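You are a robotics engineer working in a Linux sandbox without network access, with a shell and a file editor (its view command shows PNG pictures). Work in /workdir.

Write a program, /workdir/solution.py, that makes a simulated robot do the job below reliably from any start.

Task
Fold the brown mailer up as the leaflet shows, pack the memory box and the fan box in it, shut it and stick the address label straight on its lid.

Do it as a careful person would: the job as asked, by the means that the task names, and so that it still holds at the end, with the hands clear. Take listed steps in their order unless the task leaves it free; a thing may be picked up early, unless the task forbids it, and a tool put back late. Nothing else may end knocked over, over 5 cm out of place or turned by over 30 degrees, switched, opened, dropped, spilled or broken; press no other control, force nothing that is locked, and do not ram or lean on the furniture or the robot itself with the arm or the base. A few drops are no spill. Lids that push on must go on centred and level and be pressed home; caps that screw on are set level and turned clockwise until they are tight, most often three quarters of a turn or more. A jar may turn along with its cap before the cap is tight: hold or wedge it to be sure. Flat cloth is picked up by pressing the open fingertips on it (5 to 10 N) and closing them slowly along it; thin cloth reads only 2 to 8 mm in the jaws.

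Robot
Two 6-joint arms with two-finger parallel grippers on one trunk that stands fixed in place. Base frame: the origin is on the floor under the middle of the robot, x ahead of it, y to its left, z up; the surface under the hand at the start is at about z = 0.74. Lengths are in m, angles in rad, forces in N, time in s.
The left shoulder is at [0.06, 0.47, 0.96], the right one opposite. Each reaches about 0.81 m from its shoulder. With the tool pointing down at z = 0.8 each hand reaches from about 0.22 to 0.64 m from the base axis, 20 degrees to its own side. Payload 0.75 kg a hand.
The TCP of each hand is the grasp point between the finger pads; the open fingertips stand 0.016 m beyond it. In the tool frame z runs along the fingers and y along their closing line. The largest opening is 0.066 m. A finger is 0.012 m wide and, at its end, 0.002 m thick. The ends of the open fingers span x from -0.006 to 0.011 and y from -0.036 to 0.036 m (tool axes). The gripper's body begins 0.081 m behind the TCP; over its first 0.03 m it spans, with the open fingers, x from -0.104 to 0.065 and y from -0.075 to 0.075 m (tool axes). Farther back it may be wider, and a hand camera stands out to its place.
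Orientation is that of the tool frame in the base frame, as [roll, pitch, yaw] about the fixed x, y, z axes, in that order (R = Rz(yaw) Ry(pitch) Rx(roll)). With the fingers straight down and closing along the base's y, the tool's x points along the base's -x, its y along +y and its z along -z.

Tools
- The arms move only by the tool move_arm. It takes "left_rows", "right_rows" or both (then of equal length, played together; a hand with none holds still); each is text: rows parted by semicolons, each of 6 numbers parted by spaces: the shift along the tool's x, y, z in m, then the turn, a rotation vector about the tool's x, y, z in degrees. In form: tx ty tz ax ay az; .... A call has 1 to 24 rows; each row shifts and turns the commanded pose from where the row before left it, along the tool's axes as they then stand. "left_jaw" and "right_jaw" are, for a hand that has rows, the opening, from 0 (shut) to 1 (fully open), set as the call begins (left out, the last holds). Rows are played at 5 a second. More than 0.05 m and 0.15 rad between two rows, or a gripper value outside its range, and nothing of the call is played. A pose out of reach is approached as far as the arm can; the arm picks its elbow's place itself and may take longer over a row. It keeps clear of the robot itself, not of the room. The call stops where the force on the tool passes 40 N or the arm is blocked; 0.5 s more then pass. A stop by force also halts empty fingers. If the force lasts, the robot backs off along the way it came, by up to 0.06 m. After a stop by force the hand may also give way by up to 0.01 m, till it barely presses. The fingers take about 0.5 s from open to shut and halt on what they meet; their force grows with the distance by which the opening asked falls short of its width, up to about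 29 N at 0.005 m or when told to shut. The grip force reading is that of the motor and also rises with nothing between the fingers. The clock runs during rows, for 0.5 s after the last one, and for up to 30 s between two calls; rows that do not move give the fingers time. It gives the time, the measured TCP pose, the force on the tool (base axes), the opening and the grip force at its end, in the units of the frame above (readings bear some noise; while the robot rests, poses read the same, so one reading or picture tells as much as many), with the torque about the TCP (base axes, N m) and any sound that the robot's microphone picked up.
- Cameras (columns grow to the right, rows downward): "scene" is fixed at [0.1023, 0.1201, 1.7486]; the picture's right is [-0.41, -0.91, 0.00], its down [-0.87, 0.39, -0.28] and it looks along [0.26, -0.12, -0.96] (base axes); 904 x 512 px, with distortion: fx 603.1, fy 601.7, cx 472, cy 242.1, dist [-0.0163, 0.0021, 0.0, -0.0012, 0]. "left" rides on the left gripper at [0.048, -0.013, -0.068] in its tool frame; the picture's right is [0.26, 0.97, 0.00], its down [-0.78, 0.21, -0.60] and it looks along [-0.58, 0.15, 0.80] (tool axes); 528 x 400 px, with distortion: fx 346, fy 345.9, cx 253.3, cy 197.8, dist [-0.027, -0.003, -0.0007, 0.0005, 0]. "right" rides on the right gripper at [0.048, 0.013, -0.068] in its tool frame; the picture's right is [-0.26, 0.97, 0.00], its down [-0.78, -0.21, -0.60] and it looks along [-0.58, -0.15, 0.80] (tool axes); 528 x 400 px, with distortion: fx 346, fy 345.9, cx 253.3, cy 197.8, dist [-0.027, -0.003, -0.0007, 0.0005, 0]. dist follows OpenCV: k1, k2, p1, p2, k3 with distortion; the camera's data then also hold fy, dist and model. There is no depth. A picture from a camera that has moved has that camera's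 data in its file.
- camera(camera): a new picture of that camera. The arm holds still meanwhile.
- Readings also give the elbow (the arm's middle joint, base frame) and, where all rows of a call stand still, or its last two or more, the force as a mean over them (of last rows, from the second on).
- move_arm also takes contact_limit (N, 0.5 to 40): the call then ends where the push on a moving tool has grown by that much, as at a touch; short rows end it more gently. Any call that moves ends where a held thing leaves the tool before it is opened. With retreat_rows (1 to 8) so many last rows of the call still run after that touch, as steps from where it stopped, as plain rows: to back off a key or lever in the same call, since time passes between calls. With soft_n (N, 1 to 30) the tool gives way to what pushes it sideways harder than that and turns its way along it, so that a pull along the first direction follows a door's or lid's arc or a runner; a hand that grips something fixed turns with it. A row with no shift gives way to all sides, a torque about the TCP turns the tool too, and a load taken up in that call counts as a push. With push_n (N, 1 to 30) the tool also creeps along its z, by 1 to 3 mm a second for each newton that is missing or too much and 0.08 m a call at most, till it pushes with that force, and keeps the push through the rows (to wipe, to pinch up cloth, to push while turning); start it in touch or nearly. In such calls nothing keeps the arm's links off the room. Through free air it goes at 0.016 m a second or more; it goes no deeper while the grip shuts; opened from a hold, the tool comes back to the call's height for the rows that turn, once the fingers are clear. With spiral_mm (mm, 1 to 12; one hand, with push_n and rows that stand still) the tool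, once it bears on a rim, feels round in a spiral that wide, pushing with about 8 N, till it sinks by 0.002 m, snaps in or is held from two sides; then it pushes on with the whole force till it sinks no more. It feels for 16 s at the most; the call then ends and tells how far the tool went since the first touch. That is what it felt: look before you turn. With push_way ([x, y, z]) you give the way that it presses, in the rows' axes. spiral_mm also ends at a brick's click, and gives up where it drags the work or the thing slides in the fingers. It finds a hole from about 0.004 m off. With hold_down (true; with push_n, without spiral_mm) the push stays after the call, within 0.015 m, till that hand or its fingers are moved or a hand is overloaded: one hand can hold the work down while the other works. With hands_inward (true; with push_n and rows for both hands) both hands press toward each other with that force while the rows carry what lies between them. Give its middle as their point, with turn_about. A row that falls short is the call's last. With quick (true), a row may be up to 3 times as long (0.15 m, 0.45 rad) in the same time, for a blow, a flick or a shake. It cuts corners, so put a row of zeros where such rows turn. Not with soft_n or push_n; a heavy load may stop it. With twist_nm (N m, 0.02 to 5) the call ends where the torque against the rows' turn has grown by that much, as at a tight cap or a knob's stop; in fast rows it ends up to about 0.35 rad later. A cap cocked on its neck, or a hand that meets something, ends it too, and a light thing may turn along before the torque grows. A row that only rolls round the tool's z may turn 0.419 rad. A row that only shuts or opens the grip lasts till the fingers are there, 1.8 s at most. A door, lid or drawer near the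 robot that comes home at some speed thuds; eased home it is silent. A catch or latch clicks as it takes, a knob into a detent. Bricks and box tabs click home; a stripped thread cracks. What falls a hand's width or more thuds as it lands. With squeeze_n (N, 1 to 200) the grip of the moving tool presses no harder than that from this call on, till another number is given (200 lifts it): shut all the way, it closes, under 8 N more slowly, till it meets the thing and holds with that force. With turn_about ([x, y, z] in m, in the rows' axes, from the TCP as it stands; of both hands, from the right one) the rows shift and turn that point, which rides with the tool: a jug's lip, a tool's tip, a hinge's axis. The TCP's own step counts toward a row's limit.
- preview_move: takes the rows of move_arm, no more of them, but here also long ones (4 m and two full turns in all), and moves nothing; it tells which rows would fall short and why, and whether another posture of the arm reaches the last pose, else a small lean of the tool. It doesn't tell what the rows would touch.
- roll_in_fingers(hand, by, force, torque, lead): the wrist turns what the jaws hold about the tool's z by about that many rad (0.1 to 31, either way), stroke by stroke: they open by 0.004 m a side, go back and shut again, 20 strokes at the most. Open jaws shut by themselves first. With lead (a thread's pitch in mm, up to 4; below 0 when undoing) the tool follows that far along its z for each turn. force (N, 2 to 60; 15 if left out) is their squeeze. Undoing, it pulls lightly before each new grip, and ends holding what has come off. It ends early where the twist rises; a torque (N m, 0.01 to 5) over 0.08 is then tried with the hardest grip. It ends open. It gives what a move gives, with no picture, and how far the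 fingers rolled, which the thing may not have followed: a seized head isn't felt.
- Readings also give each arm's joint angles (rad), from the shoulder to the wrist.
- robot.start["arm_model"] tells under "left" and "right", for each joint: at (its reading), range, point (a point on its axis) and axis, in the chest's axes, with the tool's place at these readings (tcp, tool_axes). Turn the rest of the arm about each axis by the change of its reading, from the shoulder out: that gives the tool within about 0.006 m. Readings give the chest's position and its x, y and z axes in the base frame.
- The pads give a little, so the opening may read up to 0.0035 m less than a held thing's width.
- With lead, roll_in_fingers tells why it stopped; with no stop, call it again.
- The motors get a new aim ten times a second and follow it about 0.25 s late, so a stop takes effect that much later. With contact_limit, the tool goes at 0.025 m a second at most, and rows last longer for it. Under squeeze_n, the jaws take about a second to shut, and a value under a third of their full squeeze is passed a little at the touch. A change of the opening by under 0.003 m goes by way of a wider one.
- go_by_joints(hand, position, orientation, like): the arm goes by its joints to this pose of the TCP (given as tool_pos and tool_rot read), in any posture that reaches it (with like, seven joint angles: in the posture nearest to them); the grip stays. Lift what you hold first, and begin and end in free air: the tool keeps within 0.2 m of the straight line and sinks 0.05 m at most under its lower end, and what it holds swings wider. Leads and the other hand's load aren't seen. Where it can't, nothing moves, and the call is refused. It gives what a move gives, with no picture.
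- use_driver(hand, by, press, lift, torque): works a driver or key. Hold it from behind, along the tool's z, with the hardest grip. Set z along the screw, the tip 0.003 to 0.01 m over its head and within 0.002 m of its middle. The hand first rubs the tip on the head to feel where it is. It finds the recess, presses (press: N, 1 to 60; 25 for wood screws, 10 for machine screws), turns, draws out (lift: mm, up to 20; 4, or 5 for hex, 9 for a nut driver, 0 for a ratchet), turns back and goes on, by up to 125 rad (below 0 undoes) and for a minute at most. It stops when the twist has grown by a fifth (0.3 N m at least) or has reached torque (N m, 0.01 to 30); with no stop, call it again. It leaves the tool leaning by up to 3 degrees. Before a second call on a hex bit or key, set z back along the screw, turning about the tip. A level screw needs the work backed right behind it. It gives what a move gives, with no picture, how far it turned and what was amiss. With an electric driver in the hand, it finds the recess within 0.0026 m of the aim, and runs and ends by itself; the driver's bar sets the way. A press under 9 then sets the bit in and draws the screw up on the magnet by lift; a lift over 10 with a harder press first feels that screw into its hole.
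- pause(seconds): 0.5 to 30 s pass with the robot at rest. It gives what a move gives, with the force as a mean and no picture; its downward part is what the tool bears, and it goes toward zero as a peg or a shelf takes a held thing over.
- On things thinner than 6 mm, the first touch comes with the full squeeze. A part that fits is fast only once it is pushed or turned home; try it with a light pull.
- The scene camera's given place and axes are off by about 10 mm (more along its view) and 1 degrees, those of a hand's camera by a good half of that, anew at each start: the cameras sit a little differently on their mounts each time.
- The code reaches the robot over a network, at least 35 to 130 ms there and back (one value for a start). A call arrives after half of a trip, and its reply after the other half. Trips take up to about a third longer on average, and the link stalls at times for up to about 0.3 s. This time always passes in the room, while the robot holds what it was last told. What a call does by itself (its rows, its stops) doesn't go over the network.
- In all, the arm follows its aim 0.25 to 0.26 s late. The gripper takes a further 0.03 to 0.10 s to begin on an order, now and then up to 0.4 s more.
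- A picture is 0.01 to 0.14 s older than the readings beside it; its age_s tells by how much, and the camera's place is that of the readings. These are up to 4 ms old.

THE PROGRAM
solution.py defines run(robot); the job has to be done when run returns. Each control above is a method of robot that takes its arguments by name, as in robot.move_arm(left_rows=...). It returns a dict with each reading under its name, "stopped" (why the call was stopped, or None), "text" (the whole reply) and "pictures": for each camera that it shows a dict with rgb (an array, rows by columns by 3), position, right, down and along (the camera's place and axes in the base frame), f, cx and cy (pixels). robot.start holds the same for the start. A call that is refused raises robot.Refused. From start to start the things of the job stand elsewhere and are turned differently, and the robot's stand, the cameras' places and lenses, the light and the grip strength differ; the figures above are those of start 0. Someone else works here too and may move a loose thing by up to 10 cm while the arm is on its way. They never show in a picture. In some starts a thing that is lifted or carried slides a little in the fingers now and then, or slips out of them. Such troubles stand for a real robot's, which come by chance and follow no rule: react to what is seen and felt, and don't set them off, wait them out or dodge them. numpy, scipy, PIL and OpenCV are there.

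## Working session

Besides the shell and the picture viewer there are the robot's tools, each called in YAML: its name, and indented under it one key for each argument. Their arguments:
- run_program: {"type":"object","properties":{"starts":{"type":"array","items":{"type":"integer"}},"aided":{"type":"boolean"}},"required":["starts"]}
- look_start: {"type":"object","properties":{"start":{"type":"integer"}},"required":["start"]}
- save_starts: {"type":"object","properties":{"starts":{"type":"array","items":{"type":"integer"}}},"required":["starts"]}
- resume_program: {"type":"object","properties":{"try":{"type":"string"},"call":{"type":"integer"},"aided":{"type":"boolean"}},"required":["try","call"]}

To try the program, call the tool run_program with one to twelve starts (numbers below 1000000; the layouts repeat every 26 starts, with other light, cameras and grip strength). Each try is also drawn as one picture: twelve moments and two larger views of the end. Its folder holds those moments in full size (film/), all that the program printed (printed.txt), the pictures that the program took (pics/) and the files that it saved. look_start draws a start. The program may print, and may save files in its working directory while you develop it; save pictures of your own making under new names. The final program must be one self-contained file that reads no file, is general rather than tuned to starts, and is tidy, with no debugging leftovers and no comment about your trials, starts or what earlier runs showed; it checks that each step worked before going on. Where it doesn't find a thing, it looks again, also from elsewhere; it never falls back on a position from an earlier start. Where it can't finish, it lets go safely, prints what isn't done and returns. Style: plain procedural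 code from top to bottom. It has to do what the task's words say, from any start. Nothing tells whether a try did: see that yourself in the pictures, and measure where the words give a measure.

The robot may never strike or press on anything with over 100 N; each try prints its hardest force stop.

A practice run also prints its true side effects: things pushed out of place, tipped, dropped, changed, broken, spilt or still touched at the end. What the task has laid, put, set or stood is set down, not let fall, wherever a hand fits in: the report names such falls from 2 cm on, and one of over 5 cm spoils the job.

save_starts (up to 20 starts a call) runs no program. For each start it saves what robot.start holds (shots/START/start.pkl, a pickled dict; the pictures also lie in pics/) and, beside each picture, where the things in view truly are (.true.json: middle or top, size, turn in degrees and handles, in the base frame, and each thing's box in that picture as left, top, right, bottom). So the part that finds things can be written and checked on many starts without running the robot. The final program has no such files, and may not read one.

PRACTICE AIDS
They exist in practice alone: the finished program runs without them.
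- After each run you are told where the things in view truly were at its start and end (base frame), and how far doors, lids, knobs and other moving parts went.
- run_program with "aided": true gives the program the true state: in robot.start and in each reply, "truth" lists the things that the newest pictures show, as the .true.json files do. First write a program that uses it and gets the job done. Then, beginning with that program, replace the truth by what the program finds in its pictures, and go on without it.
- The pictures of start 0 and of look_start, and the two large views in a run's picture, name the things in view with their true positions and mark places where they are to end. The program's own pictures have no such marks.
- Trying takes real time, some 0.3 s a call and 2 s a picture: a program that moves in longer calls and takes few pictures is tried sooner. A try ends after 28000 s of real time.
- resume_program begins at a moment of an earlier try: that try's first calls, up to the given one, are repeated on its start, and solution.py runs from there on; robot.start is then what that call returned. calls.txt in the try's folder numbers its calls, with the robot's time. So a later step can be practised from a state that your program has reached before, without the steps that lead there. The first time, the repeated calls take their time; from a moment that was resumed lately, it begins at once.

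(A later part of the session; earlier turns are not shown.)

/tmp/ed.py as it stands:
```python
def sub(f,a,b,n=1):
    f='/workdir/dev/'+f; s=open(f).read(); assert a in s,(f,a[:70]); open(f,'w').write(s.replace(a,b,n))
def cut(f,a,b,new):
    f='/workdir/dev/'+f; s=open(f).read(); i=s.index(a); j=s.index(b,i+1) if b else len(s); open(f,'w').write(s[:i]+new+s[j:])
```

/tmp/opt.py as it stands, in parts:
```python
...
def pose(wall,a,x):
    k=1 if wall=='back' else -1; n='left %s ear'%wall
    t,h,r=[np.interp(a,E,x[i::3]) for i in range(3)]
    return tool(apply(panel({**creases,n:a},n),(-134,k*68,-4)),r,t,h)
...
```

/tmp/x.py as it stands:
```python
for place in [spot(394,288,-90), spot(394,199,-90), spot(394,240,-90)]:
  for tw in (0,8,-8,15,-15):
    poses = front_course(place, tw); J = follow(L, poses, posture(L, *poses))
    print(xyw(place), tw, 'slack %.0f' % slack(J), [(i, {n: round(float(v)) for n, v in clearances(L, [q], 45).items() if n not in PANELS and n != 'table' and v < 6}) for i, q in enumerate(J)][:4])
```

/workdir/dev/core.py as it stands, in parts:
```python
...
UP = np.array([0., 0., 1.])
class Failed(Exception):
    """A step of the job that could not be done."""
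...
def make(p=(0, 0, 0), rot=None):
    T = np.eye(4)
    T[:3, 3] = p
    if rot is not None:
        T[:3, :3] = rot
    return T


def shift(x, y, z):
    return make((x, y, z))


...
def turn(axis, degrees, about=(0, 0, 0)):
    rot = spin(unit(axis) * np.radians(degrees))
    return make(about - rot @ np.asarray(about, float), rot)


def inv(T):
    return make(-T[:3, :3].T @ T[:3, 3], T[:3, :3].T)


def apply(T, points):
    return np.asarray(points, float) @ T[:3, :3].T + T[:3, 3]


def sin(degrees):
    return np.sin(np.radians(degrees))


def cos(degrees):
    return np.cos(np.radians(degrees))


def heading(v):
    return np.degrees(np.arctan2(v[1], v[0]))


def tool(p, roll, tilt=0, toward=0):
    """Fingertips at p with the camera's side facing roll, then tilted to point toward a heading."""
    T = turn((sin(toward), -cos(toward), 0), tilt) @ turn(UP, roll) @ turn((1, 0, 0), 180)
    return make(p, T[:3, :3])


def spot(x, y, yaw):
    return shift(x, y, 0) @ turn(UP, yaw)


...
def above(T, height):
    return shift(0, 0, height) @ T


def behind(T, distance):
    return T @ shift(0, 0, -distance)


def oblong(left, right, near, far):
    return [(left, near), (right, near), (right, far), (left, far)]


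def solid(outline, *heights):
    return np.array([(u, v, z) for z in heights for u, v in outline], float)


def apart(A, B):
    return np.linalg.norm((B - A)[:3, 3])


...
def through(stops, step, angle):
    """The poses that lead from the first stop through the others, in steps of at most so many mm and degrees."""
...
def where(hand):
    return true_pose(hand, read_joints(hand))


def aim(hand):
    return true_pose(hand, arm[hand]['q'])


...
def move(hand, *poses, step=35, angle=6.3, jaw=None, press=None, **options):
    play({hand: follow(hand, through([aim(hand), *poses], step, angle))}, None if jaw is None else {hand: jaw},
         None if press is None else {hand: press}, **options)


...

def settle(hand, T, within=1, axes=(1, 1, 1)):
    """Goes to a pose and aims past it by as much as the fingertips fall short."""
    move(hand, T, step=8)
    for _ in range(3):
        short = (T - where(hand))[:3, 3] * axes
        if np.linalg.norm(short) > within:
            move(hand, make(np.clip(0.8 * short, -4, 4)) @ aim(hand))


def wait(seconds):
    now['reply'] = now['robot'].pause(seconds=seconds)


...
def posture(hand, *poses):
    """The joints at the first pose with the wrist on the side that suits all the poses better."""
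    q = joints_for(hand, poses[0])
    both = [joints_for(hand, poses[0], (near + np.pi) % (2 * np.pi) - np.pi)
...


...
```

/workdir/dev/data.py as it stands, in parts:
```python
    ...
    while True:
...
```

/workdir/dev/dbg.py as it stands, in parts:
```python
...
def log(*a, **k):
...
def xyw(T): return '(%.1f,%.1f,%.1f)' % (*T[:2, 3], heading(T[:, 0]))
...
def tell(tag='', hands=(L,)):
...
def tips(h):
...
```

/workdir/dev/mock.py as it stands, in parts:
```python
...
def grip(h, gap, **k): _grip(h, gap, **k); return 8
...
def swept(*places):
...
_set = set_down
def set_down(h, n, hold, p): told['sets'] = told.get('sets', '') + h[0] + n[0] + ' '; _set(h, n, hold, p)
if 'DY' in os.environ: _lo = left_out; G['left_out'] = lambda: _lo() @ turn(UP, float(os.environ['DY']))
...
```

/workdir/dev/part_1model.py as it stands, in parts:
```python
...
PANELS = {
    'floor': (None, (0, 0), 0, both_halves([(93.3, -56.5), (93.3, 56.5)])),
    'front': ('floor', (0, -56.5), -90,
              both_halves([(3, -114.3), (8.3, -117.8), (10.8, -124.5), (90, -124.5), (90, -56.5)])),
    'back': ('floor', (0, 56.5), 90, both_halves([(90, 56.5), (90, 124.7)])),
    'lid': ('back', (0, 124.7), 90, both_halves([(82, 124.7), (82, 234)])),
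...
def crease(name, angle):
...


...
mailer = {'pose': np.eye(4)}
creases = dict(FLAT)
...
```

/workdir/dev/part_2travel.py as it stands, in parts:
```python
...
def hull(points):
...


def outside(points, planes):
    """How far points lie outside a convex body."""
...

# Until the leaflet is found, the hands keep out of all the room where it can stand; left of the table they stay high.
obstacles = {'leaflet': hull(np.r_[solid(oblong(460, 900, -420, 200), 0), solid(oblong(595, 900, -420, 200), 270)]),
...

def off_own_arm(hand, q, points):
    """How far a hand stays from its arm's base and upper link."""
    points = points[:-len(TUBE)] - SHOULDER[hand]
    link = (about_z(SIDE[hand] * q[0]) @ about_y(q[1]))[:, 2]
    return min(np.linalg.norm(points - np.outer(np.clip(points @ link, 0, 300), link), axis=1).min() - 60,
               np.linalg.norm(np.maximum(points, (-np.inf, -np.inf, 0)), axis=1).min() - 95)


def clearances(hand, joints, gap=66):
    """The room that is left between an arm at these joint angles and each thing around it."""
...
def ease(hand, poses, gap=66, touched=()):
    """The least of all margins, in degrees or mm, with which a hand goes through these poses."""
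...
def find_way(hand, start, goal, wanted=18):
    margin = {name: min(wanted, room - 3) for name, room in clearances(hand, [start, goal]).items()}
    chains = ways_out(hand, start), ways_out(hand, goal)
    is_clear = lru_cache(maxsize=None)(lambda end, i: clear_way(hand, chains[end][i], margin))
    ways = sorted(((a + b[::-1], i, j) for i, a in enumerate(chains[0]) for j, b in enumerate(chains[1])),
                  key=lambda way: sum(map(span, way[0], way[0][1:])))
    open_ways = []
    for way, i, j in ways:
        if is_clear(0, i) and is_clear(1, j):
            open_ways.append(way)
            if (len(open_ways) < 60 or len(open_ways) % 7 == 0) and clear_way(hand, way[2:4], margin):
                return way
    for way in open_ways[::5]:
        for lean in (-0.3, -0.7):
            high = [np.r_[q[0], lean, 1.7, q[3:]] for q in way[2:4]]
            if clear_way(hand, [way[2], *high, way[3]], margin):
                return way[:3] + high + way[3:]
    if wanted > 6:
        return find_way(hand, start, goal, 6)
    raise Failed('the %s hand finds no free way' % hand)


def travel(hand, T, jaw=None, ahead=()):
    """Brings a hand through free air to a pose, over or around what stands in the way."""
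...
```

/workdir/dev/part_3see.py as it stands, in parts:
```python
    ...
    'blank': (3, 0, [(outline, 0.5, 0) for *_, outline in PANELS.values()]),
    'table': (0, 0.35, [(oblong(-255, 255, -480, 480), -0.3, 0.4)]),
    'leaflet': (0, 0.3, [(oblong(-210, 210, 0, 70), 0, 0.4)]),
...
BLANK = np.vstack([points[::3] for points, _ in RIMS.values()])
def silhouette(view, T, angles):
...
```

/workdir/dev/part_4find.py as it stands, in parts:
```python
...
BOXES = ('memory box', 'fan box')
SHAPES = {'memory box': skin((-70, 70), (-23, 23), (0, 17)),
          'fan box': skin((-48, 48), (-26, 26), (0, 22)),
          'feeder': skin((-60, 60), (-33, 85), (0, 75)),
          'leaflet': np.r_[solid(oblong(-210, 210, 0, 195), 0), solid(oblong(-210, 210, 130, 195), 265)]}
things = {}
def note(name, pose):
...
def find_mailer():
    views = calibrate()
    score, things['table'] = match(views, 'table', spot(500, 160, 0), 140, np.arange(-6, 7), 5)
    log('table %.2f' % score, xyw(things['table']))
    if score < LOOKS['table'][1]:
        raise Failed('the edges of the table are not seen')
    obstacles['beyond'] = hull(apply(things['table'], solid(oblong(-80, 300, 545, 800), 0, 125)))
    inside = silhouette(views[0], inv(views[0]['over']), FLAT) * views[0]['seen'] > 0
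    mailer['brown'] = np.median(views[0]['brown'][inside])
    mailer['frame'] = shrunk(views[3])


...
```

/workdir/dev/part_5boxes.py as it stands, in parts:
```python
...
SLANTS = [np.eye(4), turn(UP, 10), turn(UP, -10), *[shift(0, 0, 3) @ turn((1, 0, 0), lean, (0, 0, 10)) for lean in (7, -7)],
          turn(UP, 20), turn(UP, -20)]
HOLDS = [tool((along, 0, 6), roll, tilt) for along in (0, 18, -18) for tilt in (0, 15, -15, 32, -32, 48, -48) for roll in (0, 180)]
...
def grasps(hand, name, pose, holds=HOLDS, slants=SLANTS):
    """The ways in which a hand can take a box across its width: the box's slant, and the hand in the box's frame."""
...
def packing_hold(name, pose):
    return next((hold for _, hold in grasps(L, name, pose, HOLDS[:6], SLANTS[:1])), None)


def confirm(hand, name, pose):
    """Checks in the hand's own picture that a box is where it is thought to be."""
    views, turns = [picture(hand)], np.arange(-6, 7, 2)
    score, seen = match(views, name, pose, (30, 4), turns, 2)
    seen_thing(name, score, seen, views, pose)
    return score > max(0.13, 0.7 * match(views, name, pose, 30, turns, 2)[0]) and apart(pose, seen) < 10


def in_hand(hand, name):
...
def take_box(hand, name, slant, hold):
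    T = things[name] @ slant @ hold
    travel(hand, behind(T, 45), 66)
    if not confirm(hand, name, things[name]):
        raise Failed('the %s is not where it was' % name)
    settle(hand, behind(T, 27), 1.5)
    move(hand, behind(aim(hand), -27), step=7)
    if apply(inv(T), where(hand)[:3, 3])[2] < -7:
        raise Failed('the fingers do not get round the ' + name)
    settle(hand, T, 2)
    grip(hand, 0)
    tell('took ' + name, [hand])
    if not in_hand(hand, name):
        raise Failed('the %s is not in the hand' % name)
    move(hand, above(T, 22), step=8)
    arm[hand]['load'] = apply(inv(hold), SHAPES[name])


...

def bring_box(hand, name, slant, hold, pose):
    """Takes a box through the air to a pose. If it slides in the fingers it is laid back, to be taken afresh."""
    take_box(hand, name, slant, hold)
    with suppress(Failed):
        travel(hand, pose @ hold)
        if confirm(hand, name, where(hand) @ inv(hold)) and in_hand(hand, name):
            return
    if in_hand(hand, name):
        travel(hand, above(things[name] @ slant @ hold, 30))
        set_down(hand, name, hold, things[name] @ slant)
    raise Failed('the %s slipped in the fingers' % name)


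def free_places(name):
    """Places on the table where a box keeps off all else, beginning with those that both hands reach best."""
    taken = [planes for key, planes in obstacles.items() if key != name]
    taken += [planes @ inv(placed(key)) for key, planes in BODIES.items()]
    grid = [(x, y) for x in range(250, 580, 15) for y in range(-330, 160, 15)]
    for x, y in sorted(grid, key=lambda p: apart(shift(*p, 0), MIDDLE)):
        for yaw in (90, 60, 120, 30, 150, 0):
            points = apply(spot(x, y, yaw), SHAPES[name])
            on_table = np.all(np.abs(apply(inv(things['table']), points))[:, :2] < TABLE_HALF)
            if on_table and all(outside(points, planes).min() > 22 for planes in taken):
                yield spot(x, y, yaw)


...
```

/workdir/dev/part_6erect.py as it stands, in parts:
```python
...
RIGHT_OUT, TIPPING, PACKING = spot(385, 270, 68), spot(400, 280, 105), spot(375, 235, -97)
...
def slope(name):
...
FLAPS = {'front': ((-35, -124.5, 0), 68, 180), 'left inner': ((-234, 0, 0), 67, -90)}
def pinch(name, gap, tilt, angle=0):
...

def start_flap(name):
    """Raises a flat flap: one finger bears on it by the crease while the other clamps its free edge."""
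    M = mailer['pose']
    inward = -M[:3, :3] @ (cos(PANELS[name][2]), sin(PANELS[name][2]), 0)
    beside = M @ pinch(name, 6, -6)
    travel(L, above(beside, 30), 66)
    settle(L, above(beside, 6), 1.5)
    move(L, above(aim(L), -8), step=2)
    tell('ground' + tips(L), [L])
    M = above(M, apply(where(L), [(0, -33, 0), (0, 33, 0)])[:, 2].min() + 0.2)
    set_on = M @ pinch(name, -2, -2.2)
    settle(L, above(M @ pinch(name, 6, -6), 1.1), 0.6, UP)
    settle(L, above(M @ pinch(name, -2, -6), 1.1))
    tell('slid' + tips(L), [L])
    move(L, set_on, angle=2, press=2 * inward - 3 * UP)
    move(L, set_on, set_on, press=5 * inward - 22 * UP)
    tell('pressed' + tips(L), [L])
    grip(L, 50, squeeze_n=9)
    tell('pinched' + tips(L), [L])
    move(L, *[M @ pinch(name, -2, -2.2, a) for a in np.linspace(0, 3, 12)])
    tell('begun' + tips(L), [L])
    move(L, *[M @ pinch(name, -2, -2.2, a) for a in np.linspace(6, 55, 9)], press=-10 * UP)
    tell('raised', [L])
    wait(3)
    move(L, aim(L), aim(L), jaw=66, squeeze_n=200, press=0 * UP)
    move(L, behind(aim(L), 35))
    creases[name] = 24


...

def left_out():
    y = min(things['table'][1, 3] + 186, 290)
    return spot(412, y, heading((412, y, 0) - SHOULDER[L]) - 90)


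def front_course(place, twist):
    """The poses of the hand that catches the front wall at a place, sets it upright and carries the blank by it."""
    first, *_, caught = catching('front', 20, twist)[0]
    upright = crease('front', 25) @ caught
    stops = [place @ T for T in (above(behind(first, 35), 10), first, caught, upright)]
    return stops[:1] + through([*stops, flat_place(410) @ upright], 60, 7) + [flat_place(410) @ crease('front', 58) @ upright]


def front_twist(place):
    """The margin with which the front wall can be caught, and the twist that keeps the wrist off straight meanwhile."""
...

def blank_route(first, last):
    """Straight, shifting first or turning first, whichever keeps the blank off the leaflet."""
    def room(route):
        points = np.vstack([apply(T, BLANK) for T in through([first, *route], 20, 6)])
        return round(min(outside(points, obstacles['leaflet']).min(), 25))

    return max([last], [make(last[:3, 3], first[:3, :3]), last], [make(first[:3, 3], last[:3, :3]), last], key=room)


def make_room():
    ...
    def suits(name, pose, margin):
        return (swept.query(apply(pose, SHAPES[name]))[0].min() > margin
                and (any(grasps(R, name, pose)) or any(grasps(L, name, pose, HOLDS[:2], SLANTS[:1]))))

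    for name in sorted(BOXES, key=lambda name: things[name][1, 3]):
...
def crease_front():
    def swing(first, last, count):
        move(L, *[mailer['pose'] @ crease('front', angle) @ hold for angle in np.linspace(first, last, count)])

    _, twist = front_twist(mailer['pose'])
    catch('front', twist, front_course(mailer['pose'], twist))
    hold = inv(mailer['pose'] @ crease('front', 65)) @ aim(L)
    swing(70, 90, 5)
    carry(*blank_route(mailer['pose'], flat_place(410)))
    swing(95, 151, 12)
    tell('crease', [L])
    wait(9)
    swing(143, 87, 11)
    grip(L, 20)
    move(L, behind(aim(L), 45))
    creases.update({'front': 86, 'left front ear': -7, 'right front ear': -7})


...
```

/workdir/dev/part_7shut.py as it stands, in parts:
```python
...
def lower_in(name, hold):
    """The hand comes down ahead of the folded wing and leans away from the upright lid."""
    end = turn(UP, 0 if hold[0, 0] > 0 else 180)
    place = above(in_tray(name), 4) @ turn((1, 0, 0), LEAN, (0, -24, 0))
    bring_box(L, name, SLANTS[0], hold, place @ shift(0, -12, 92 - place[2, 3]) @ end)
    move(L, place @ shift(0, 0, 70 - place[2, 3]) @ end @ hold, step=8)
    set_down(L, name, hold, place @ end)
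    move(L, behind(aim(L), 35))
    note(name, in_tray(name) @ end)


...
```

```bash
cd /workdir && for s in 94 106; do echo == $s; sed -n '/MARK fold_right_wing/,$p' runs/068_start$s/log.txt | grep -v "^  File\|^    " | head -42 | cut -c1-170; done; echo == 110; sed -n '/MARK find_things/,/MARK make_room/p' runs/068_start110/log.txt | cut -c1-150
```

```text
== 94
MARK fold_right_wing 484 clock 1048 cpu 48 pics 66
#502 look 0.87 0.8s moved (1.8,2.2,-0.2) err (-0.2,1.0,-0.1)t0 
  #506 seen memory box 0.65 (309.0,-106.0,90.5) err (1.0,0.4,0.6) z8 t0
  #509 seen memory box 0.52 off(-6.0,-2.0,-0.0) err (-5.0,-1.6,0.6) z8 t0
  #513 took memory box r(344,-24,5)e(-1,1,-1)F(2,-2,4)w44.2 l=-1 rw=96
  #517 seen memory box 0.22 off(-8.0,-4.0,-6.0) err (-13.0,-2.0,-3.9) z30 t0
  #520 set memory box r(172,136,5)e(1,0,-1)F(8,-6,4)w44.1
  #526 seen memory box 0.75 (490.1,49.0,87.0) err (-0.8,0.5,0.1) z8 t0
#533 look 0.89 0.4s moved (0.3,-0.8,0.1) err (0.1,0.2,0.0)t0 
  #536 seen memory box 0.90 (490.1,49.0,87.5) err (-0.8,0.5,0.6) z8 t0
  #539 seen memory box 0.88 (490.1,49.0,87.0) err (-0.8,0.5,0.1) z8 t0
#546 look 0.87 0.4s moved (-0.5,0.2,0.0) err (-0.4,0.4,0.0)t0 
  #550 seen memory box 0.89 (490.1,49.0,87.5) err (-0.8,0.5,0.6) z8 t0
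  #555 seen memory box 0.86 (490.1,50.0,87.0) err (0.2,0.5,0.1) z8 t0
  #559 seen memory box 0.53 off(-10.0,0.0,-0.0) err (-9.8,0.5,0.1) z8 t0
>> Trying again: the memory box is not where it was
#568 look 0.79 0.4s moved (-0.1,0.6,0.0) err (-0.5,1.0,0.1)t0 
  #573 seen memory box 0.88 (490.1,49.0,87.5) err (-0.8,0.5,0.6) z8 t0
  #576 seen memory box 0.86 (490.1,49.0,87.0) err (-0.8,0.5,0.1) z8 t0
  #581 seen memory box 0.39 off(0.0,0.0,-0.0) err (-0.8,0.5,0.1) z8 t0
>> Trying again: the fingers do not get round the memory box
#593 look 0.77 0.8s moved (-4.7,2.3,3.3) err (-0.8,0.8,0.4)t0 
  #597 seen memory box 0.87 (490.1,49.0,87.0) err (-0.8,0.5,0.1) z8 t0
  #600 seen memory box 0.87 (491.1,48.9,87.0) err (-0.8,-0.5,0.1) z8 t0
  #603 seen memory box 0.58 off(2.0,-0.0,-0.0) err (1.2,-0.5,0.1) z8 t0
  #610 took memory box l(181,124,6)e(0,3,-3)F(6,7,0)w44.1
  #615 seen memory box 0.19 off(24.0,2.0,-0.0) err (20.4,2.4,-0.3) z86 t9
  #622 set memory box l(181,126,14)e(-1,13,15)F(-10,-9,18)w44.1
>> Trying again: the memory box slipped in the fingers
NOWAY the left hand finds no free way [ 37.  44.  59.  16.  69. -61.] [17. 14. 81. 31. 96. 53.] [{'lid': 11, 'tuck': 7, 'right wing': 11}, {}]
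NOWAY the left hand finds no free way [ 37.  44.  59.  16.  69. -61.] [ 34.   9.  81.  -7. 104. -62.] [{'lid': 11, 'tuck': 7, 'right wing': 11}, {}]
#631 look 0.00 0.1s moved (0.0,0.0,-0.0) err (1.3,-0.0,-0.6)t0 BAD
NOWAY the left hand finds no free way [ 37.  44.  59.  16.  69. -61.] [ 11.  20.  63.  38. 109.  65.] [{'lid': 11, 'tuck': 7, 'right wing': 11}, {}]
NOWAY the left hand finds no free way [ 37.  44.  59.  16.  69. -61.] [ 33.  -6. 102.  -5.  85. -61.] [{'lid': 11, 'tuck': 7, 'right wing': 11}, {}]
#635 look 0.00 1.6s moved (0.0,0.0,-0.0) err (1.3,-0.0,-0.6)t0 l=-1/-0 BAD
NOWAY the left hand finds no free way [ 37.  44.  59.  16.  69. -61.] [16.  8. 82. 30. 88. 88.] [{'lid': 11, 'tuck': 7, 'right wing': 11}, {}]
NOWAY the left hand finds no free way [ 37.  44.  59.  16.  69. -61.] [-15.  15. 103.  62.  93.  55.] [{'lid': 11, 'tuck': 7, 'right wing': 11}, {}]
#639 look 0.00 1.5s moved (0.0,0.0,-0.0) err (1.3,-0.0,-0.6)t0 l=-1/-0 BAD
NOWAY the left hand finds no free way [ 37.  44.  59.  16.  69. -61.] [ 3. -1. 99. 42. 92. 33.] [{'lid': 11, 'tuck': 7, 'right wing': 11}, {}]
NOWAY the left hand finds no free way [ 37.  44.  59.  16.  69. -61.] [ -9. -10. 114.  48.  67. 123.] [{'lid': 11, 'tuck': 7, 'right wing': 11}, {}]
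#643 look 0.00 1.6s moved (0.0,0.0,-0.0) err (1.3,-0.0,-0.6)t0 l=-1/-0 BAD
<run_path>.Failed: the mailer is not seen
== 106
MARK fold_right_wing 475 clock 1042 cpu 69 pics 69
#493 look 0.78 0.9s moved (-8.7,-1.2,0.2) err (1.0,-0.7,-0.0)t0 
  #496 seen memory box 0.32 (526.3,154.4,61.5) err (8.4,-0.2,0.3) z8 t0
  #506 seen memory box 0.62 (520.0,144.0,61.5) err (-3.7,0.3,0.3) z8 t0
#512 look 0.78 0.4s moved (-0.4,-0.1,-0.2) err (0.5,-0.8,-0.2)t0 
  #516 seen memory box 0.90 (521.4,146.6,61.5) err (-0.7,0.3,0.3) z8 t0
  #520 seen memory box 0.81 (521.4,146.6,61.5) err (-0.7,0.3,0.3) z8 t0
NOWAY the left hand finds no free way [ 45.  27.  76. -11.  58. 139.] [ 29.  53.  56.  16.  75. -95.] [{}, {'lid': 24, 'tuck': 24}]
>> Trying again: the left hand finds no free way
#529 look 0.77 0.4s moved (-0.0,-0.6,0.1) err (0.5,-1.3,-0.1)t0 
  #532 seen memory box 0.65 (521.9,147.5,62.0) err (0.3,0.3,0.8) z8 t0
  #536 seen memory box 0.83 (521.4,146.6,61.5) err (-0.7,0.3,0.3) z8 t0
  #539 seen memory box 0.43 off(2.0,0.0,-0.0) err (1.3,0.3,0.3) z8 t0
  #548 took memory box l(78,158,7)e(-2,5,3)F(2,8,0)w44.0 rw=94
NOWAY the left hand finds no free way [ 30.  55.  56.  16.  72. -95.] [ 48.  15. 115. -21.  58. 145.] [{'table': 22, 'memory box': 5, 'fan box': 0, 'lid': 22, 'tuck': 13}
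  #554 set memory box l(79,158,8)e(-3,3,-0)F(-1,-1,4)w44.0
>> Trying again: the memory box slipped in the fingers
#565 look 0.81 0.8s moved (0.3,0.5,0.0) err (0.8,-0.9,-0.1)t0 
  #568 seen memory box 0.74 (519.7,147.6,61.5) err (0.7,-0.3,-0.7) z8 t0
  #571 seen memory box 0.86 (519.2,146.7,62.0) err (-0.3,-0.3,-0.2) z8 t0
  #575 seen memory box 0.42 off(0.0,0.0,0.0) err (-0.3,-0.3,-0.2) z8 t0
>> Trying again: the fingers do not get round the memory box
NOWAY the left hand finds no free way [ 36.  50.  52.   0.  80. -82.] [ 51.  17.  83. -24. 106. -46.] [{'lid': 11, 'tuck': 3, 'right wing': 14}, {}]
#587 look 0.73 0.7s moved (-0.4,0.8,-0.3) err (0.3,1.0,0.6)t0 
  #590 seen memory box 0.71 (518.7,145.8,61.5) err (-1.3,-0.3,-0.7) z8 t0
  #593 seen memory box 0.66 (518.7,145.8,61.5) err (-1.3,-0.3,-0.7) z8 t0
NOWAY the left hand finds no free way [  63.   39.   81.  -60.   68. -135.] [ 40.  55.  51. -15.  80. 105.] [{}, {'lid': 5, 'tuck': 8, 'right wing': 6}]
>> Trying again: the left hand finds no free way
#602 look 0.82 0.4s moved (0.2,-1.9,-0.4) err (0.5,-0.9,0.2)t0 
  #605 seen memory box 0.92 (518.7,145.8,62.0) err (-1.3,-0.3,-0.2) z8 t0
  #609 seen memory box 0.88 (519.2,146.7,61.5) err (-0.3,-0.3,-0.7) z8 t0
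  #612 seen memory box 0.55 off(0.0,0.0,0.0) err (-0.3,-0.3,-0.7) z8 t0
  #620 took memory box l(77,157,6)e(-0,2,-0)F(2,3,0)w46.1
  #624 seen memory box 0.33 off(2.0,0.0,-6.0) err (1.4,-0.7,1.4) z25 t0
  #629 set memory box l(121,180,18)e(7,10,24)F(-6,-9,12)w46.1 l=4
  #635 seen memory box 0.68 (531.3,99.4,113.0) err (-0.3,1.1,-0.2) z8 t0
  #640 seen memory box 0.60 off(0.0,-2.0,-0.0) err (-0.3,-0.9,-0.2) z8 t0
>> Trying again: the fingers do not get round the memory box
#654 look 0.80 0.8s moved (-3.0,-0.8,-0.3) err (0.2,0.6,-0.1)t0 
  #657 seen memory box 0.88 (532.2,99.8,112.5) err (-0.3,0.1,-0.7) z8 t0
  #660 seen memory box 0.83 (532.2,99.8,113.0) err (-0.3,0.1,-0.2) z8 t0
  #663 seen memory box 0.62 off(0.0,0.0,-0.0) err (-0.3,0.1,-0.2) z8 t0
== 110
MARK find_things 92 clock 159 cpu 9 pics 24
  #95 seen memory box 0.91 (490.8,-75.6,-44.0) err (-0.9,-0.8,0.2) z8 t0
  #99 seen memory box 0.39 off(0.0,-2.0,-0.0) err (-0.9,-2.8,0.2) z8 t0
  #105 took memory box r(325,-46,9)e(-0,-1,0)F(-5,10,-0)w44.2
  #109 seen memory box 0.36 off(12.0,0.0,0.0) err (10.5,0.9,-0.1) z24 t6
  #114 set memory box r(324,-38,14)e(0,3,2)F(-2,3,2)w44.0
>> Trying again: the memory box slipped in the fingers
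  #122 seen memory box 0.84 (496.5,-72.6,-44.5) err (0.2,-0.9,-0.3) z8 t0
  #125 seen memory box 0.42 off(0.0,-2.0,0.0) err (0.2,-2.9,-0.3) z8 t0
  #132 took memory box r(324,-37,10)e(-0,-0,-2)F(4,-14,2)w44.2
  #136 seen memory box 0.38 off(10.0,-2.0,-0.0) err (9.3,0.6,0.2) z25 t6
  #141 set memory box r(324,-35,14)e(-0,-1,-1)F(3,-8,2)w44.2
>> Trying again: the memory box slipped in the fingers
  #149 seen memory box 0.72 (498.1,-71.0,-44.0) err (-1.2,-1.5,0.2) z8 t0
  #152 seen memory box 0.39 off(2.0,-2.0,-2.0) err (0.8,-3.5,-1.8) z8 t0
  #157 took memory box r(324,-35,15)e(2,-2,-2)F(6,-13,1)w0.1
>> Trying again: the memory box is not in the hand
  #163 seen memory box 0.78 (505.7,-63.1,-44.5) err (-0.7,-1.1,-0.3) z8 t0
  #167 seen memory box 0.23 off(-4.0,-4.0,4.0) err (-4.8,-5.1,3.7) z8 t0
  #172 took memory box r(321,-24,13)e(2,1,0)F(-6,9,-0)w44.1
  #176 seen memory box 0.03 off(-30.0,4.0,6.0) err (-38.7,3.1,4.5) z24 t1
  #182 set memory box r(318,-26,13)e(1,-2,-1)F(9,-11,6)w44.0
>> Trying again: the memory box slipped in the fingers
MARK make_room 189 clock 295 cpu 13 pics 35
```

```bash
cd /workdir && grep -h -B4 -A3 -E "fan box (slipped|is not where)" runs/068_start112/log.txt runs/068_start97/log.txt | cut -c1-140; cat dev/tc.py; python3 dev/tc.py runs/068_start94:517 runs/068_start94:559 runs/068_start94:615 runs/068_start110:109 runs/068_start110:167 runs/068_start110:176 2>&1 | tail -3
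```

```text
  #661 seen fan box 0.78 off(2.0,0.0,-2.0) err (4.1,0.3,-1.6) z11 t0
  #669 took fan box l(217,-28,7)e(-3,-1,-2)F(-7,-5,2)w50.2
  !! 671 {'stopped': 'stopped in row 3 (left hand): the held thing left the tool; the commanded pose is now the measured one'}
  #675 seen fan box 0.02 off(-8.0,-4.0,-6.0) err (220.1,-31.3,166.2) z11 t0
>> Trying again: the fan box slipped in the fingers
#686 look 0.78 0.4s moved (-0.3,0.7,-0.0) err (-0.8,0.3,0.1)t0 
  #689 seen fan box 0.89 (312.0,35.0,90.5) err (1.1,0.3,-0.1) z11 t0
  #692 seen fan box 0.90 (312.0,34.0,90.0) err (0.1,0.3,-0.6) z11 t0
--
  #547 seen fan box 0.43 off(4.0,-4.0,2.0) err (5.4,-4.2,2.8) z30 t1
  #551 set fan box r(212,-28,8)e(-1,-1,0)F(3,-3,2)w50.6
  #557 seen fan box 0.82 (313.0,33.0,-91.0) err (0.5,-0.6,-0.4) z11 t0
  #560 seen fan box 0.17 off(-24.0,4.0,-2.0) err (-107.4,-9.4,-2.4) z11 t0
>> Trying again: the fan box is not where it was
#569 look 0.78 0.4s moved (0.1,-3.0,-0.0) err (-0.5,-2.7,0.1)t0 
  #572 seen fan box 0.18 (310.2,44.1,-91.5) err (-94.5,-16.5,-0.9) z11 t0
  #583 seen fan box 0.78 (326.0,-50.5,-90.5) err (-0.1,0.3,0.1) z11 t0
# tc.py dir:call ... : draws confirm pictures with the expected (green) and found (red) top of the thing
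import sys,glob; sys.path.insert(0,'/workdir/dev')
from data import *
tiles=[]
for a in sys.argv[1:]:
    d,c=a.split(':')
    for r in records(glob.glob('/workdir/runs/'+d)[0],'thing'):
        if r['calls']!=int(c): continue
        v=load(r)[0]; h,_,P=LOOKS[r['name']]
        im=cv2.undistort(v['rgb'],v['lens'],np.array([-0.027,-0.003,-0.0007,0.0005,0])); im=np.uint8(im*(.6+.4*v['seen'][...,None]))
        for T,col in ((r['near'],(0,255,0)),(r['pose'],(255,0,0))):
            if T is None: continue
            for o,*_ in P[:2]: cv2.polylines(im,[np.int32(16*project(v,inv(camera(v))@T,solid(o,h)))],True,col,1,shift=4)
        tiles.append(im)
sheet(tiles,min(3,len(tiles)))
    for r in records(glob.glob('/workdir/runs/'+d)[0],'thing'):
                     ~~~~~~~~~~~~~~~~~~~~~~~~~~~~~^^^
IndexError: list index out of range
```

```bash
cd /workdir && python3 dev/tc.py 068_start94:517 068_start94:559 068_start94:615 068_start110:109 068_start110:167 068_start110:176 2>&1 | tail -3
```

```text
(no output)
```

View /tmp/a.png

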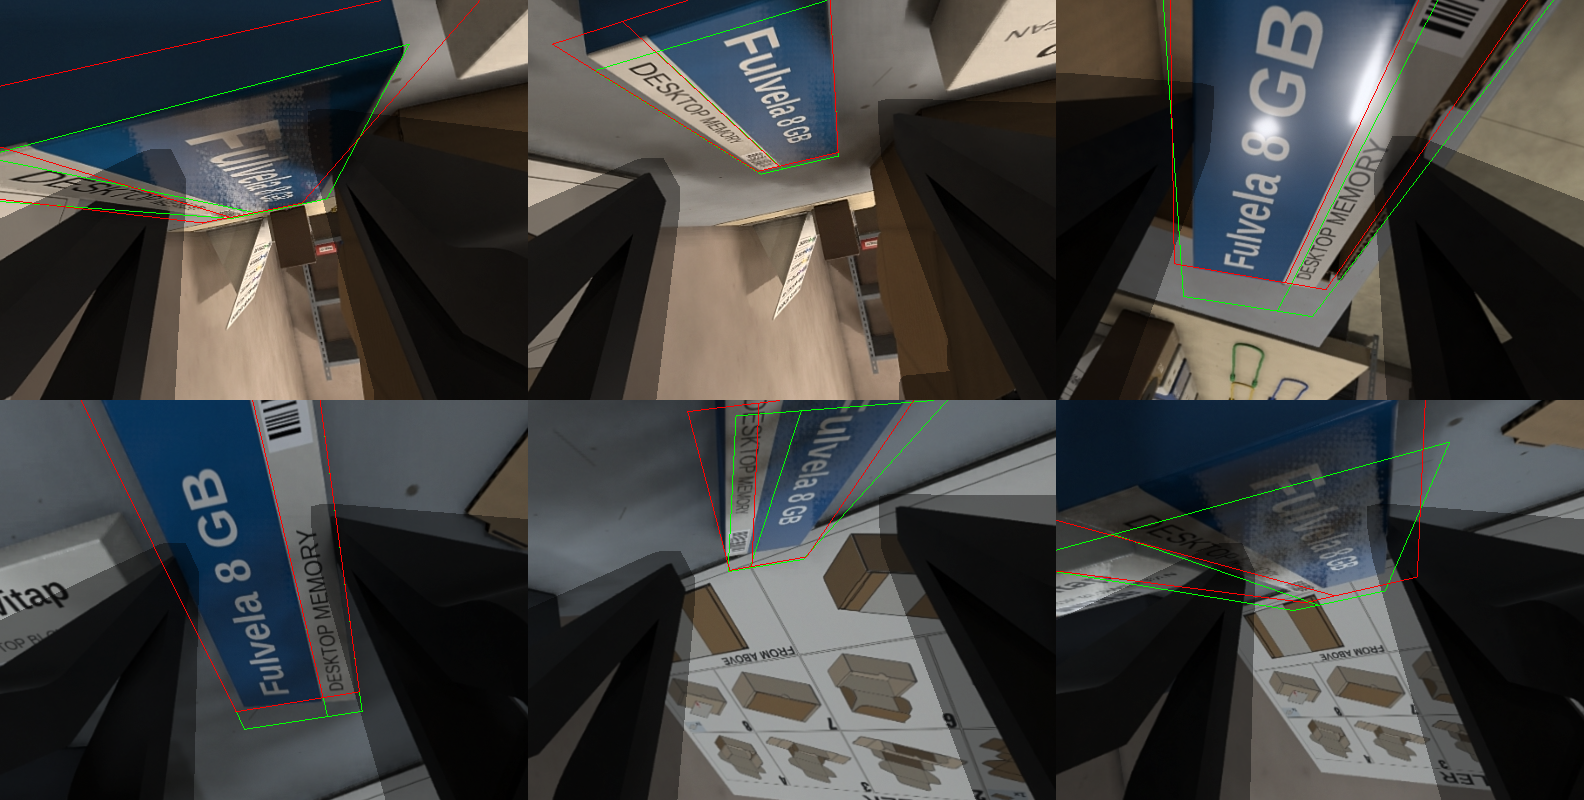

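```bash
cd /workdir/dev && cat ed.py && cat > _e.py <<'P'
from ed import *
sub('core.py', '''def settle(hand, T, within=1, axes=(1, 1, 1)):
    """Goes to a pose and aims past it by as much as the fingertips fall short."""
    move(hand, T, step=8)
    for _ in range(3):
        short = (T - where(hand))[:3, 3] * axes
        if np.linalg.norm(short) > within:
            move(hand, make(np.clip(0.8 * short, -4, 4)) @ aim(hand))
''', '''def home_in(hand, T, within=1, axes=(1, 1, 1)):
    """Aims past a pose by as much as the fingertips fall short of it."""
    for _ in range(3):
        short = (T - where(hand))[:3, 3] * axes
        if np.linalg.norm(short) > within:
            move(hand, make(np.clip(0.8 * short, -4, 4)) @ aim(hand))


def settle(hand, T, within=1, axes=(1, 1, 1)):
    move(hand, T, step=8)
    home_in(hand, T, within, axes)
''')
sub('part_3see.py', "'table': (0, 0.35, [(oblong(-255, 255, -480, 480), -0.3, 0.4)])", "'table': (0, 0.2, [(oblong(-255, 255, -480, 480), -0.3, 0)])")
sub('part_4find.py', "    inside = silhouette(", "    obstacles['wall'] = hull(apply(things['table'], solid(oblong(255, 600, -900, 900), -100, 900)))\n    inside = silhouette(")
cut('part_2travel.py', '# Until the leaflet is found', 'def off_own_arm', '''# Until they are found, the hands keep out of all the room where these can be; beyond the table's left end they stay high.
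obstacles = {'leaflet': hull(np.r_[solid(oblong(460, 900, -420, 200), 0), solid(oblong(595, 900, -420, 200), 270)]),
             'wall': hull(solid(oblong(690, 1000, -900, 900), -100, 900)),
             'beyond': hull(solid(oblong(380, 900, 600, 900), 0, 120))}


''')
sub('part_2travel.py', '''    margin = {name: min(wanted, room - 3) for name, room in clearances(hand, [start, goal]).items()}
''', '''    """Waypoints that keep the wanted room; where there are none, less will do, and at last the hand may brush the card."""
    margin = {name: min(wanted if name in PANELS else abs(wanted), room - 3)
              for name, room in clearances(hand, [start, goal]).items()}
''')
sub('part_2travel.py', '''    if wanted > 6:
        return find_way(hand, start, goal, 6)
''', '''    if wanted > (0 if min(clearances(hand, [goal]).values()) > 25 else 6):
        return find_way(hand, start, goal, wanted - 12)
''')
cut('part_6erect.py', 'def start_flap', 'def left_out', '''def tip_heights():
    return apply(where(L), [(0, -33, 0), (0, 33, 0)])[:, 2]


def slide_to_edge(name):
    """Feels for the table beside a flap and brings the lower fingertip to its edge, just clear of the table."""
    beside, against = (mailer['pose'] @ pinch(name, gap, -6) for gap in (6, -2))
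    travel(L, above(beside, 30), 66)
    settle(L, above(beside, 6), 1.5)
    move(L, above(aim(L), -8.5), step=2)
    tell('ground' + tips(L), [L])
    ground = tip_heights().min()
    for height in (1, 0.2, -0.6):
        home_in(L, above(beside, ground + height), 0.6, UP)
        move(L, against @ inv(beside) @ aim(L), step=4)
        tell('slid' + tips(L), [L])
        if tip_heights().min() < ground + 2:
            home_in(L, above(against, ground + 1))
            return ground
        move(L, beside @ inv(against) @ aim(L), step=4)
    raise Failed('the finger passes over the edge')


def start_flap(name):
    """Raises a flat flap: one finger bears on it by the crease while the other, off the table, clamps its free edge."""
    M, tilt = above(mailer['pose'], slide_to_edge(name) + 0.2), -2.2
    inward = -M[:3, :3] @ (cos(PANELS[name][2]), sin(PANELS[name][2]), 0)
    tell('there' + tips(L), [L])
    move(L, M @ pinch(name, -2, tilt), angle=2, press=2 * inward - 3 * UP)
    move(L, aim(L), aim(L), press=5 * inward - 22 * UP)
    tell('pressed' + tips(L), [L])
    while np.ptp(tip_heights()) > 2.6 and tilt < 0:
        tilt += 0.6
        move(L, M @ pinch(name, -2, tilt))
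    grip(L, 50, squeeze_n=9)
    tell('pinched %.1f' % tilt + tips(L), [L])
    move(L, *[M @ pinch(name, -2, tilt, a) for a in np.linspace(3, 55, 10)], press=-10 * UP)
    tell('raised', [L])
    wait(3)
    move(L, aim(L), aim(L), jaw=66, squeeze_n=200, press=0 * UP)
    move(L, behind(aim(L), 35))
    creases[name] = 24


def catching(name, first, tilt, twist):
    """The poses and gaps with which closing jaws draw a half-raised flap up into line with the hand."""
    _, _, roll = FLAPS[name]
    edge, length = ((-35, -124.5, 0), 68) if name == 'front' else ((-234, -15, 0), 69)
    way = PANELS[name][2]
    out, depth, poses, gaps = np.array([cos(way), sin(way), 0]), 19 / cos(tilt), [], []
    for angle in np.linspace(first, 90 - tilt, 8):
        lip = apply(turn(np.cross(out, UP), angle, edge - length * out + 1.5 * UP), edge)
        gaps.append((depth * cos(tilt + angle) + 3) / sin(tilt + angle))
        poses.append(tool(lip, roll, tilt, way + 180) @ shift(0, sin(way - roll) * gaps[-1] / 2, depth)
                     @ turn((0, 1, 0), twist))
    return poses, gaps


def catch(name, tilt=35, twist=-28, ahead=()):
    poses, gaps = catching(name, max(slope(name), 20), tilt, twist)
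    poses = [mailer['pose'] @ T for T in poses]
    travel(L, above(behind(poses[0], 35), 10), gaps[0] + 18, ahead)
    move(L, behind(poses[0], 30), poses[0], step=10)
    move(L, *poses, jaw=0)
    tell('caught', [L])


def flat_place(x):
    """A place for the flat blank that is clear of the wall and leaves the left hand room at the table's end."""
    return spot(*np.minimum(things['table'][:2, 3] + (-44, 218), (x, 355)), -90)


''')
cut('part_6erect.py', 'def front_course', 'def blank_route', '''def front_course(place, tilt, twist):
    """The poses of the hand that catches the front wall at a place, sets it upright and carries the blank by it."""
    first, *_, caught = catching('front', 20, tilt, twist)[0]
    upright = crease('front', tilt) @ caught
    stops = [place @ T for T in (above(behind(first, 35), 10), first, caught, upright)]
    return stops[:1] + through([*stops, flat_place(410) @ upright], 60, 7) + [flat_place(410) @ crease('front', 58) @ upright]


def front_grasp(place):
    """The margin with which the front wall can be caught, a tilt that clears the platform and a twist that spares the wrist."""
    return max((min(ease(L, front_course(place, tilt, twist), 45, [*PANELS, *BOXES, 'other arm']), 12)
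                - 0.25 * abs(twist) - 0.7 * (25 - tilt), tilt, twist) for tilt in (25, 20, 15) for twist in (0, 8, -8, 15, -15))


def starting_place():
    """Where the left hand can best get at the front flap, with the least dragging."""
    def worth(place):
        poses = [place @ pinch('front', 0, 0, angle) for angle in (0, 28, 55)]
        leaflet, wall = (outside(apply(place, BLANK), obstacles[name]).min() for name in ('leaflet', 'wall'))
        margin = min(ease(L, poses, 66, [*PANELS, *BOXES, 'other arm']), leaflet if place is M else min(leaflet - 12, 4 * wall + 8))
        return min(margin, front_grasp(place)[0] if margin > 0 else -50) - 0.04 * apart(place, M) - 2 * (place is not M)

    M = mailer['pose']
    others = [spot(*flat_place(x)[:2, 3] + (0, y), heading(M[:, 0])) for x in (390, 410, 430, 450) for y in range(-60, 61, 30)]
    return max([M, *others], key=worth)


''')
sub('part_6erect.py', '''    _, twist = front_twist(mailer['pose'])
    catch('front', twist, front_course(mailer['pose'], twist))
    hold = inv(mailer['pose'] @ crease('front', 65)) @ aim(L)
    swing(70, 90, 5)
''', '''    _, tilt, twist = front_grasp(mailer['pose'])
    log('grasp', _, tilt, twist, xyw(mailer['pose']))
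    catch('front', tilt, twist, front_course(mailer['pose'], tilt, twist))
    hold = inv(mailer['pose'] @ crease('front', 90 - tilt)) @ aim(L)
    swing(95 - tilt, 90, 5)
''')
sub('part_6erect.py', '''        return (swept.query(apply(pose, SHAPES[name]))[0].min() > margin
''', '''        return (swept.query(apply(pose, SHAPES[name]))[0].min() > margin
                and apart(pose, PACKING @ shift(60, 100, 0)) > 115 + margin
''')
sub('part_5boxes.py', '''    return next((hold for _, hold in grasps(L, name, pose, HOLDS[:6], SLANTS[:1])), None)
''', '''    """A hold that fits into the tray and keeps the left arm well off the upright lid, if there is one."""
    return next((hold for _, hold in grasps(L, name, pose, HOLDS[:6], SLANTS[:1])
                 if min(map(clearances(L, [posture(L, pose @ hold)]).get, ('lid', 'tuck'))) > 28), None)
''')
sub('part_5boxes.py', '''def confirm(hand, name, pose):''', '''def confirm(hand, name, pose, within):''')
sub('part_5boxes.py', '''apart(pose, seen) < 10''', '''apart(pose, seen) < within''')
sub('part_5boxes.py', '''confirm(hand, name, things[name]):''', '''confirm(hand, name, things[name], 15):''')
cut('part_5boxes.py', 'def bring_box', 'def free_places', '''def bring_box(hand, name, slant, hold, pose, exactly=False):
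    """Takes a box through the air to a pose. If it does not get there it is laid back, to be taken afresh."""
    lying = things[name]
    take_box(hand, name, slant, hold)
    with suppress(Failed):
        travel(hand, pose @ hold)
        if in_hand(hand, name) and (not exactly or confirm(hand, name, where(hand) @ inv(hold), 10)):
            return
    if in_hand(hand, name):
        travel(hand, above(lying @ slant @ hold, 30))
        set_down(hand, name, hold, lying @ slant)
        note(name, lying)
    raise Failed('the %s slipped in the fingers' % name)


''')
sub('part_7shut.py', "92 - place[2, 3]) @ end)\n", "92 - place[2, 3]) @ end, exactly=True)\n")
sub('mock.py', "h[0] + n[0] + ' '", "h[0] + n[0] + '%d,%d,%.0f ' % (*p[:2, 3], heading(p[:, 0]))")
P
python3 _e.py && cd .. && dev/b - && echo "print('   ', [l.strip() for l in open('log.txt') if l.startswith('grasp')])" > /tmp/x.py && time dev/m all F X | sed -E 's/grasp ([0-9.-]{3})[0-9]*/\1/' | paste - - | cut -c1-330
```

```text
def sub(f,a,b,n=1):
    f='/workdir/dev/'+f; s=open(f).read(); assert a in s,(f,a[:70]); open(f,'w').write(s.replace(a,b,n))
def cut(f,a,b,new):
    f='/workdir/dev/'+f; s=open(f).read(); i=s.index(a); j=s.index(b,i+1) if b else len(s); open(f,'w').write(s[:i]+new+s[j:])
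02:49:37
1  883/ 16 {SWEPT fold_front: {leaflet: 5}, drag: 96, l:slide_to_edge<start_flap: {table: -3}, sets: rm310,30,90 lm370,235,-97 rf310,30,90 lf370,235,-97 }	    ['7.7 25 0 (430.0,318.0,-72.0)']
0  904/ 19 {sets: rf475,-45,90 rm310,30,90 lm370,235,-97 rf310,30,90 lf370,235,-97 , drag: 67, l:slide_to_edge<start_flap: {table: -3}}	    ['9.9 25 0 (430.0,278.0,-90.0)']
3  887/ 17 {drag: 67, l:slide_to_edge<start_flap: {table: -3}, sets: rm310,30,90 lm370,235,-97 rf310,30,90 lf370,235,-97 }	    ['9.6 25 0 (430.0,308.0,-98.0)']
4  892/ 16 {sets: rf295,-30,120 rm355,-105,-150 rm340,45,-60 lm370,235,83 lf370,235,-97 , SWEPT fold_front: {leaflet: 8}, drag: 192, l:slide_to_edge<start_flap: {table: -3}}	    ['10. 25 0 (430.0,385.0,-74.0)']
5  871/ 17 {drag: 30, l:slide_to_edge<start_flap: {table: -3}, l:push_round<fold_right_ears: {beyond: -19}, sets: rm310,30,90 lm370,235,-97 rf310,30,90 lf370,235,-97 , r:take_box<bring_box: {feeder: 2}}	    ['-3. 15 0 (391.0,228.0,-90.0)']
2 Failed('it did not work in several tries') {sets: rf385,15,30 lm490,30,90 , l:slide_to_edge<start_flap: {table: -3}, SWEPT crease_front: {memory box: 0}, SWEPT start_back: {memory box: 0}, SWEPT carry_by_front: {memory box: 8}, SWEPT turn_right_side_out: {memory box: -2}, SWEPT tip_over: {memory box: -2}} ['>> Trying again: no
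6  861/ 17 {sets: rm400,-45,-30 lm370,235,-97 rf310,30,90 lf370,235,-97 , drag: 26, l:slide_to_edge<start_flap: {table: -3}}	    ['7.7 25 0 (430.0,228.0,-68.0)']
7  868/ 16 {sets: lm355,15,0 lm370,235,-97 rf310,30,90 lf370,235,-97 , l:slide_to_edge<start_flap: {table: -3}}	    ['10. 25 0 (473.0,372.0,-47.0)']
8  862/ 16 {sets: lm310,15,150 lm370,235,-97 rf310,30,90 lf370,235,-97 , l:slide_to_edge<start_flap: {table: -3}}	    ['9.9 25 0 (467.0,271.0,-20.0)']
10 Failed('it did not work in several tries') {sets: rm430,15,60 rf295,30,150 , l:slide_to_edge<start_flap: {table: -3}, l:catch<crease_front: {q5: -71}} ['NOT ALLOWED left [306.5 439.2  31.9] [   4.5    2.3  157.6   83.1    3.9 -183.8]', '>> Trying again: the left arm does not reach']	    ['4.8 20 0 (400.0,376.0,-106.0)', 'gras
11  849/ 14 {sets: lm430,0,-90 lm370,235,83 lf370,235,-97 , drag: 44, l:slide_to_edge<start_flap: {table: -3}}	    ['10. 25 0 (430.0,385.0,-84.0)']
12  899/ 14 {drag: 143, l:slide_to_edge<start_flap: {table: -3}, sets: rm310,30,90 lm370,235,-97 rf310,30,90 lf370,235,-97 }	    ['9.9 25 0 (430.0,308.0,-87.0)']
9 Failed('it did not work in several tries') {sets: lf340,0,30 rm355,-75,-150 , drag: 42, l:slide_to_edge<start_flap: {table: -3}, r:take_box<bring_box: {feeder: 1}} ['>> Trying again: no hand reaches the memory box']	    ['10. 25 0 (430.0,385.0,-65.0)']
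13  845/ 14 {drag: 103, l:slide_to_edge<start_flap: {table: -3}, sets: lm370,235,-97 rf310,30,90 lf370,235,-97 }	    ['10. 25 0 (430.0,325.0,-94.0)']
14  876/ 13 {SWEPT fold_front: {leaflet: 5}, drag: 110, l:slide_to_edge<start_flap: {table: -3}, sets: rm310,30,90 lm370,235,-97 rf310,30,90 lf370,235,-97 }	    ['7.7 25 0 (430.0,318.0,-73.0)']
15  846/ 13 {sets: rm310,15,150 lm370,235,-97 rf310,30,90 lf370,235,-97 , drag: 71, l:slide_to_edge<start_flap: {table: -3}}	    ['9.9 25 0 (430.0,368.0,-85.0)']
17  827/ 11 {l:slide_to_edge<start_flap: {table: -3}, sets: lm370,235,-97 rf310,30,90 lf370,235,-97 }	    ['6.3 20 0 (418.0,257.0,-78.0)']
16  874/ 15 {sets: lm340,-90,120 rf385,0,120 rm340,-75,120 lm370,235,-97 lf370,235,-97 , l:slide_to_edge<start_flap: {table: -3}}	    ['10. 25 0 (455.0,312.0,-78.0)']
18  863/ 13 {sets: rm310,15,150 lm370,235,-97 rf310,30,90 lf370,235,-97 , drag: 31, l:slide_to_edge<start_flap: {table: -3}}	    ['9.9 25 0 (430.0,338.0,-84.0)']
19  836/ 12 {l:slide_to_edge<start_flap: {table: -3}, sets: lm370,235,-97 rf310,30,-90 lf370,235,-97 }	    ['10. 25 0 (434.0,330.0,-93.0)']
20  880/ 14 {drag: 90, l:slide_to_edge<start_flap: {table: -3}, sets: rm310,30,90 lm370,235,-97 rf310,30,90 lf370,235,-97 }	    ['7.7 25 0 (430.0,288.0,-77.0)']
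21  824/ 12 {sets: lm430,0,-60 lm370,235,-97 lf370,235,-97 , drag: 78, l:slide_to_edge<start_flap: {table: -3}}	    ['7.6 25 8 (430.0,415.0,-97.0)']
23  845/ 14 {drag: 43, l:slide_to_edge<start_flap: {table: -3}, sets: rm310,45,-90 lm370,235,-97 lf370,235,-97 }	    ['7.6 25 8 (430.0,355.0,-102.0)']
22  864/ 17 {sets: rm310,15,150 lm370,235,-97 rf310,30,90 lf370,235,-97 , drag: 9, l:slide_to_edge<start_flap: {table: -3}}	    ['9.5 25 0 (410.0,278.0,-58.0)']
24  879/ 15 {sets: rm355,0,30 lm370,235,-97 rf310,30,-90 lf370,235,-97 , l:slide_to_edge<start_flap: {table: -3}}	    ['7.6 25 8 (417.0,270.0,-67.0)']
25  864/ 16 {drag: 30, l:slide_to_edge<start_flap: {table: -3}, sets: rm310,30,90 lm370,235,-97 rf310,30,90 lf370,235,-97 }	    ['7.7 25 0 (430.0,258.0,-95.0)']
real	3m56.441s
user	7m40.742s
sys	0m2.787s
```

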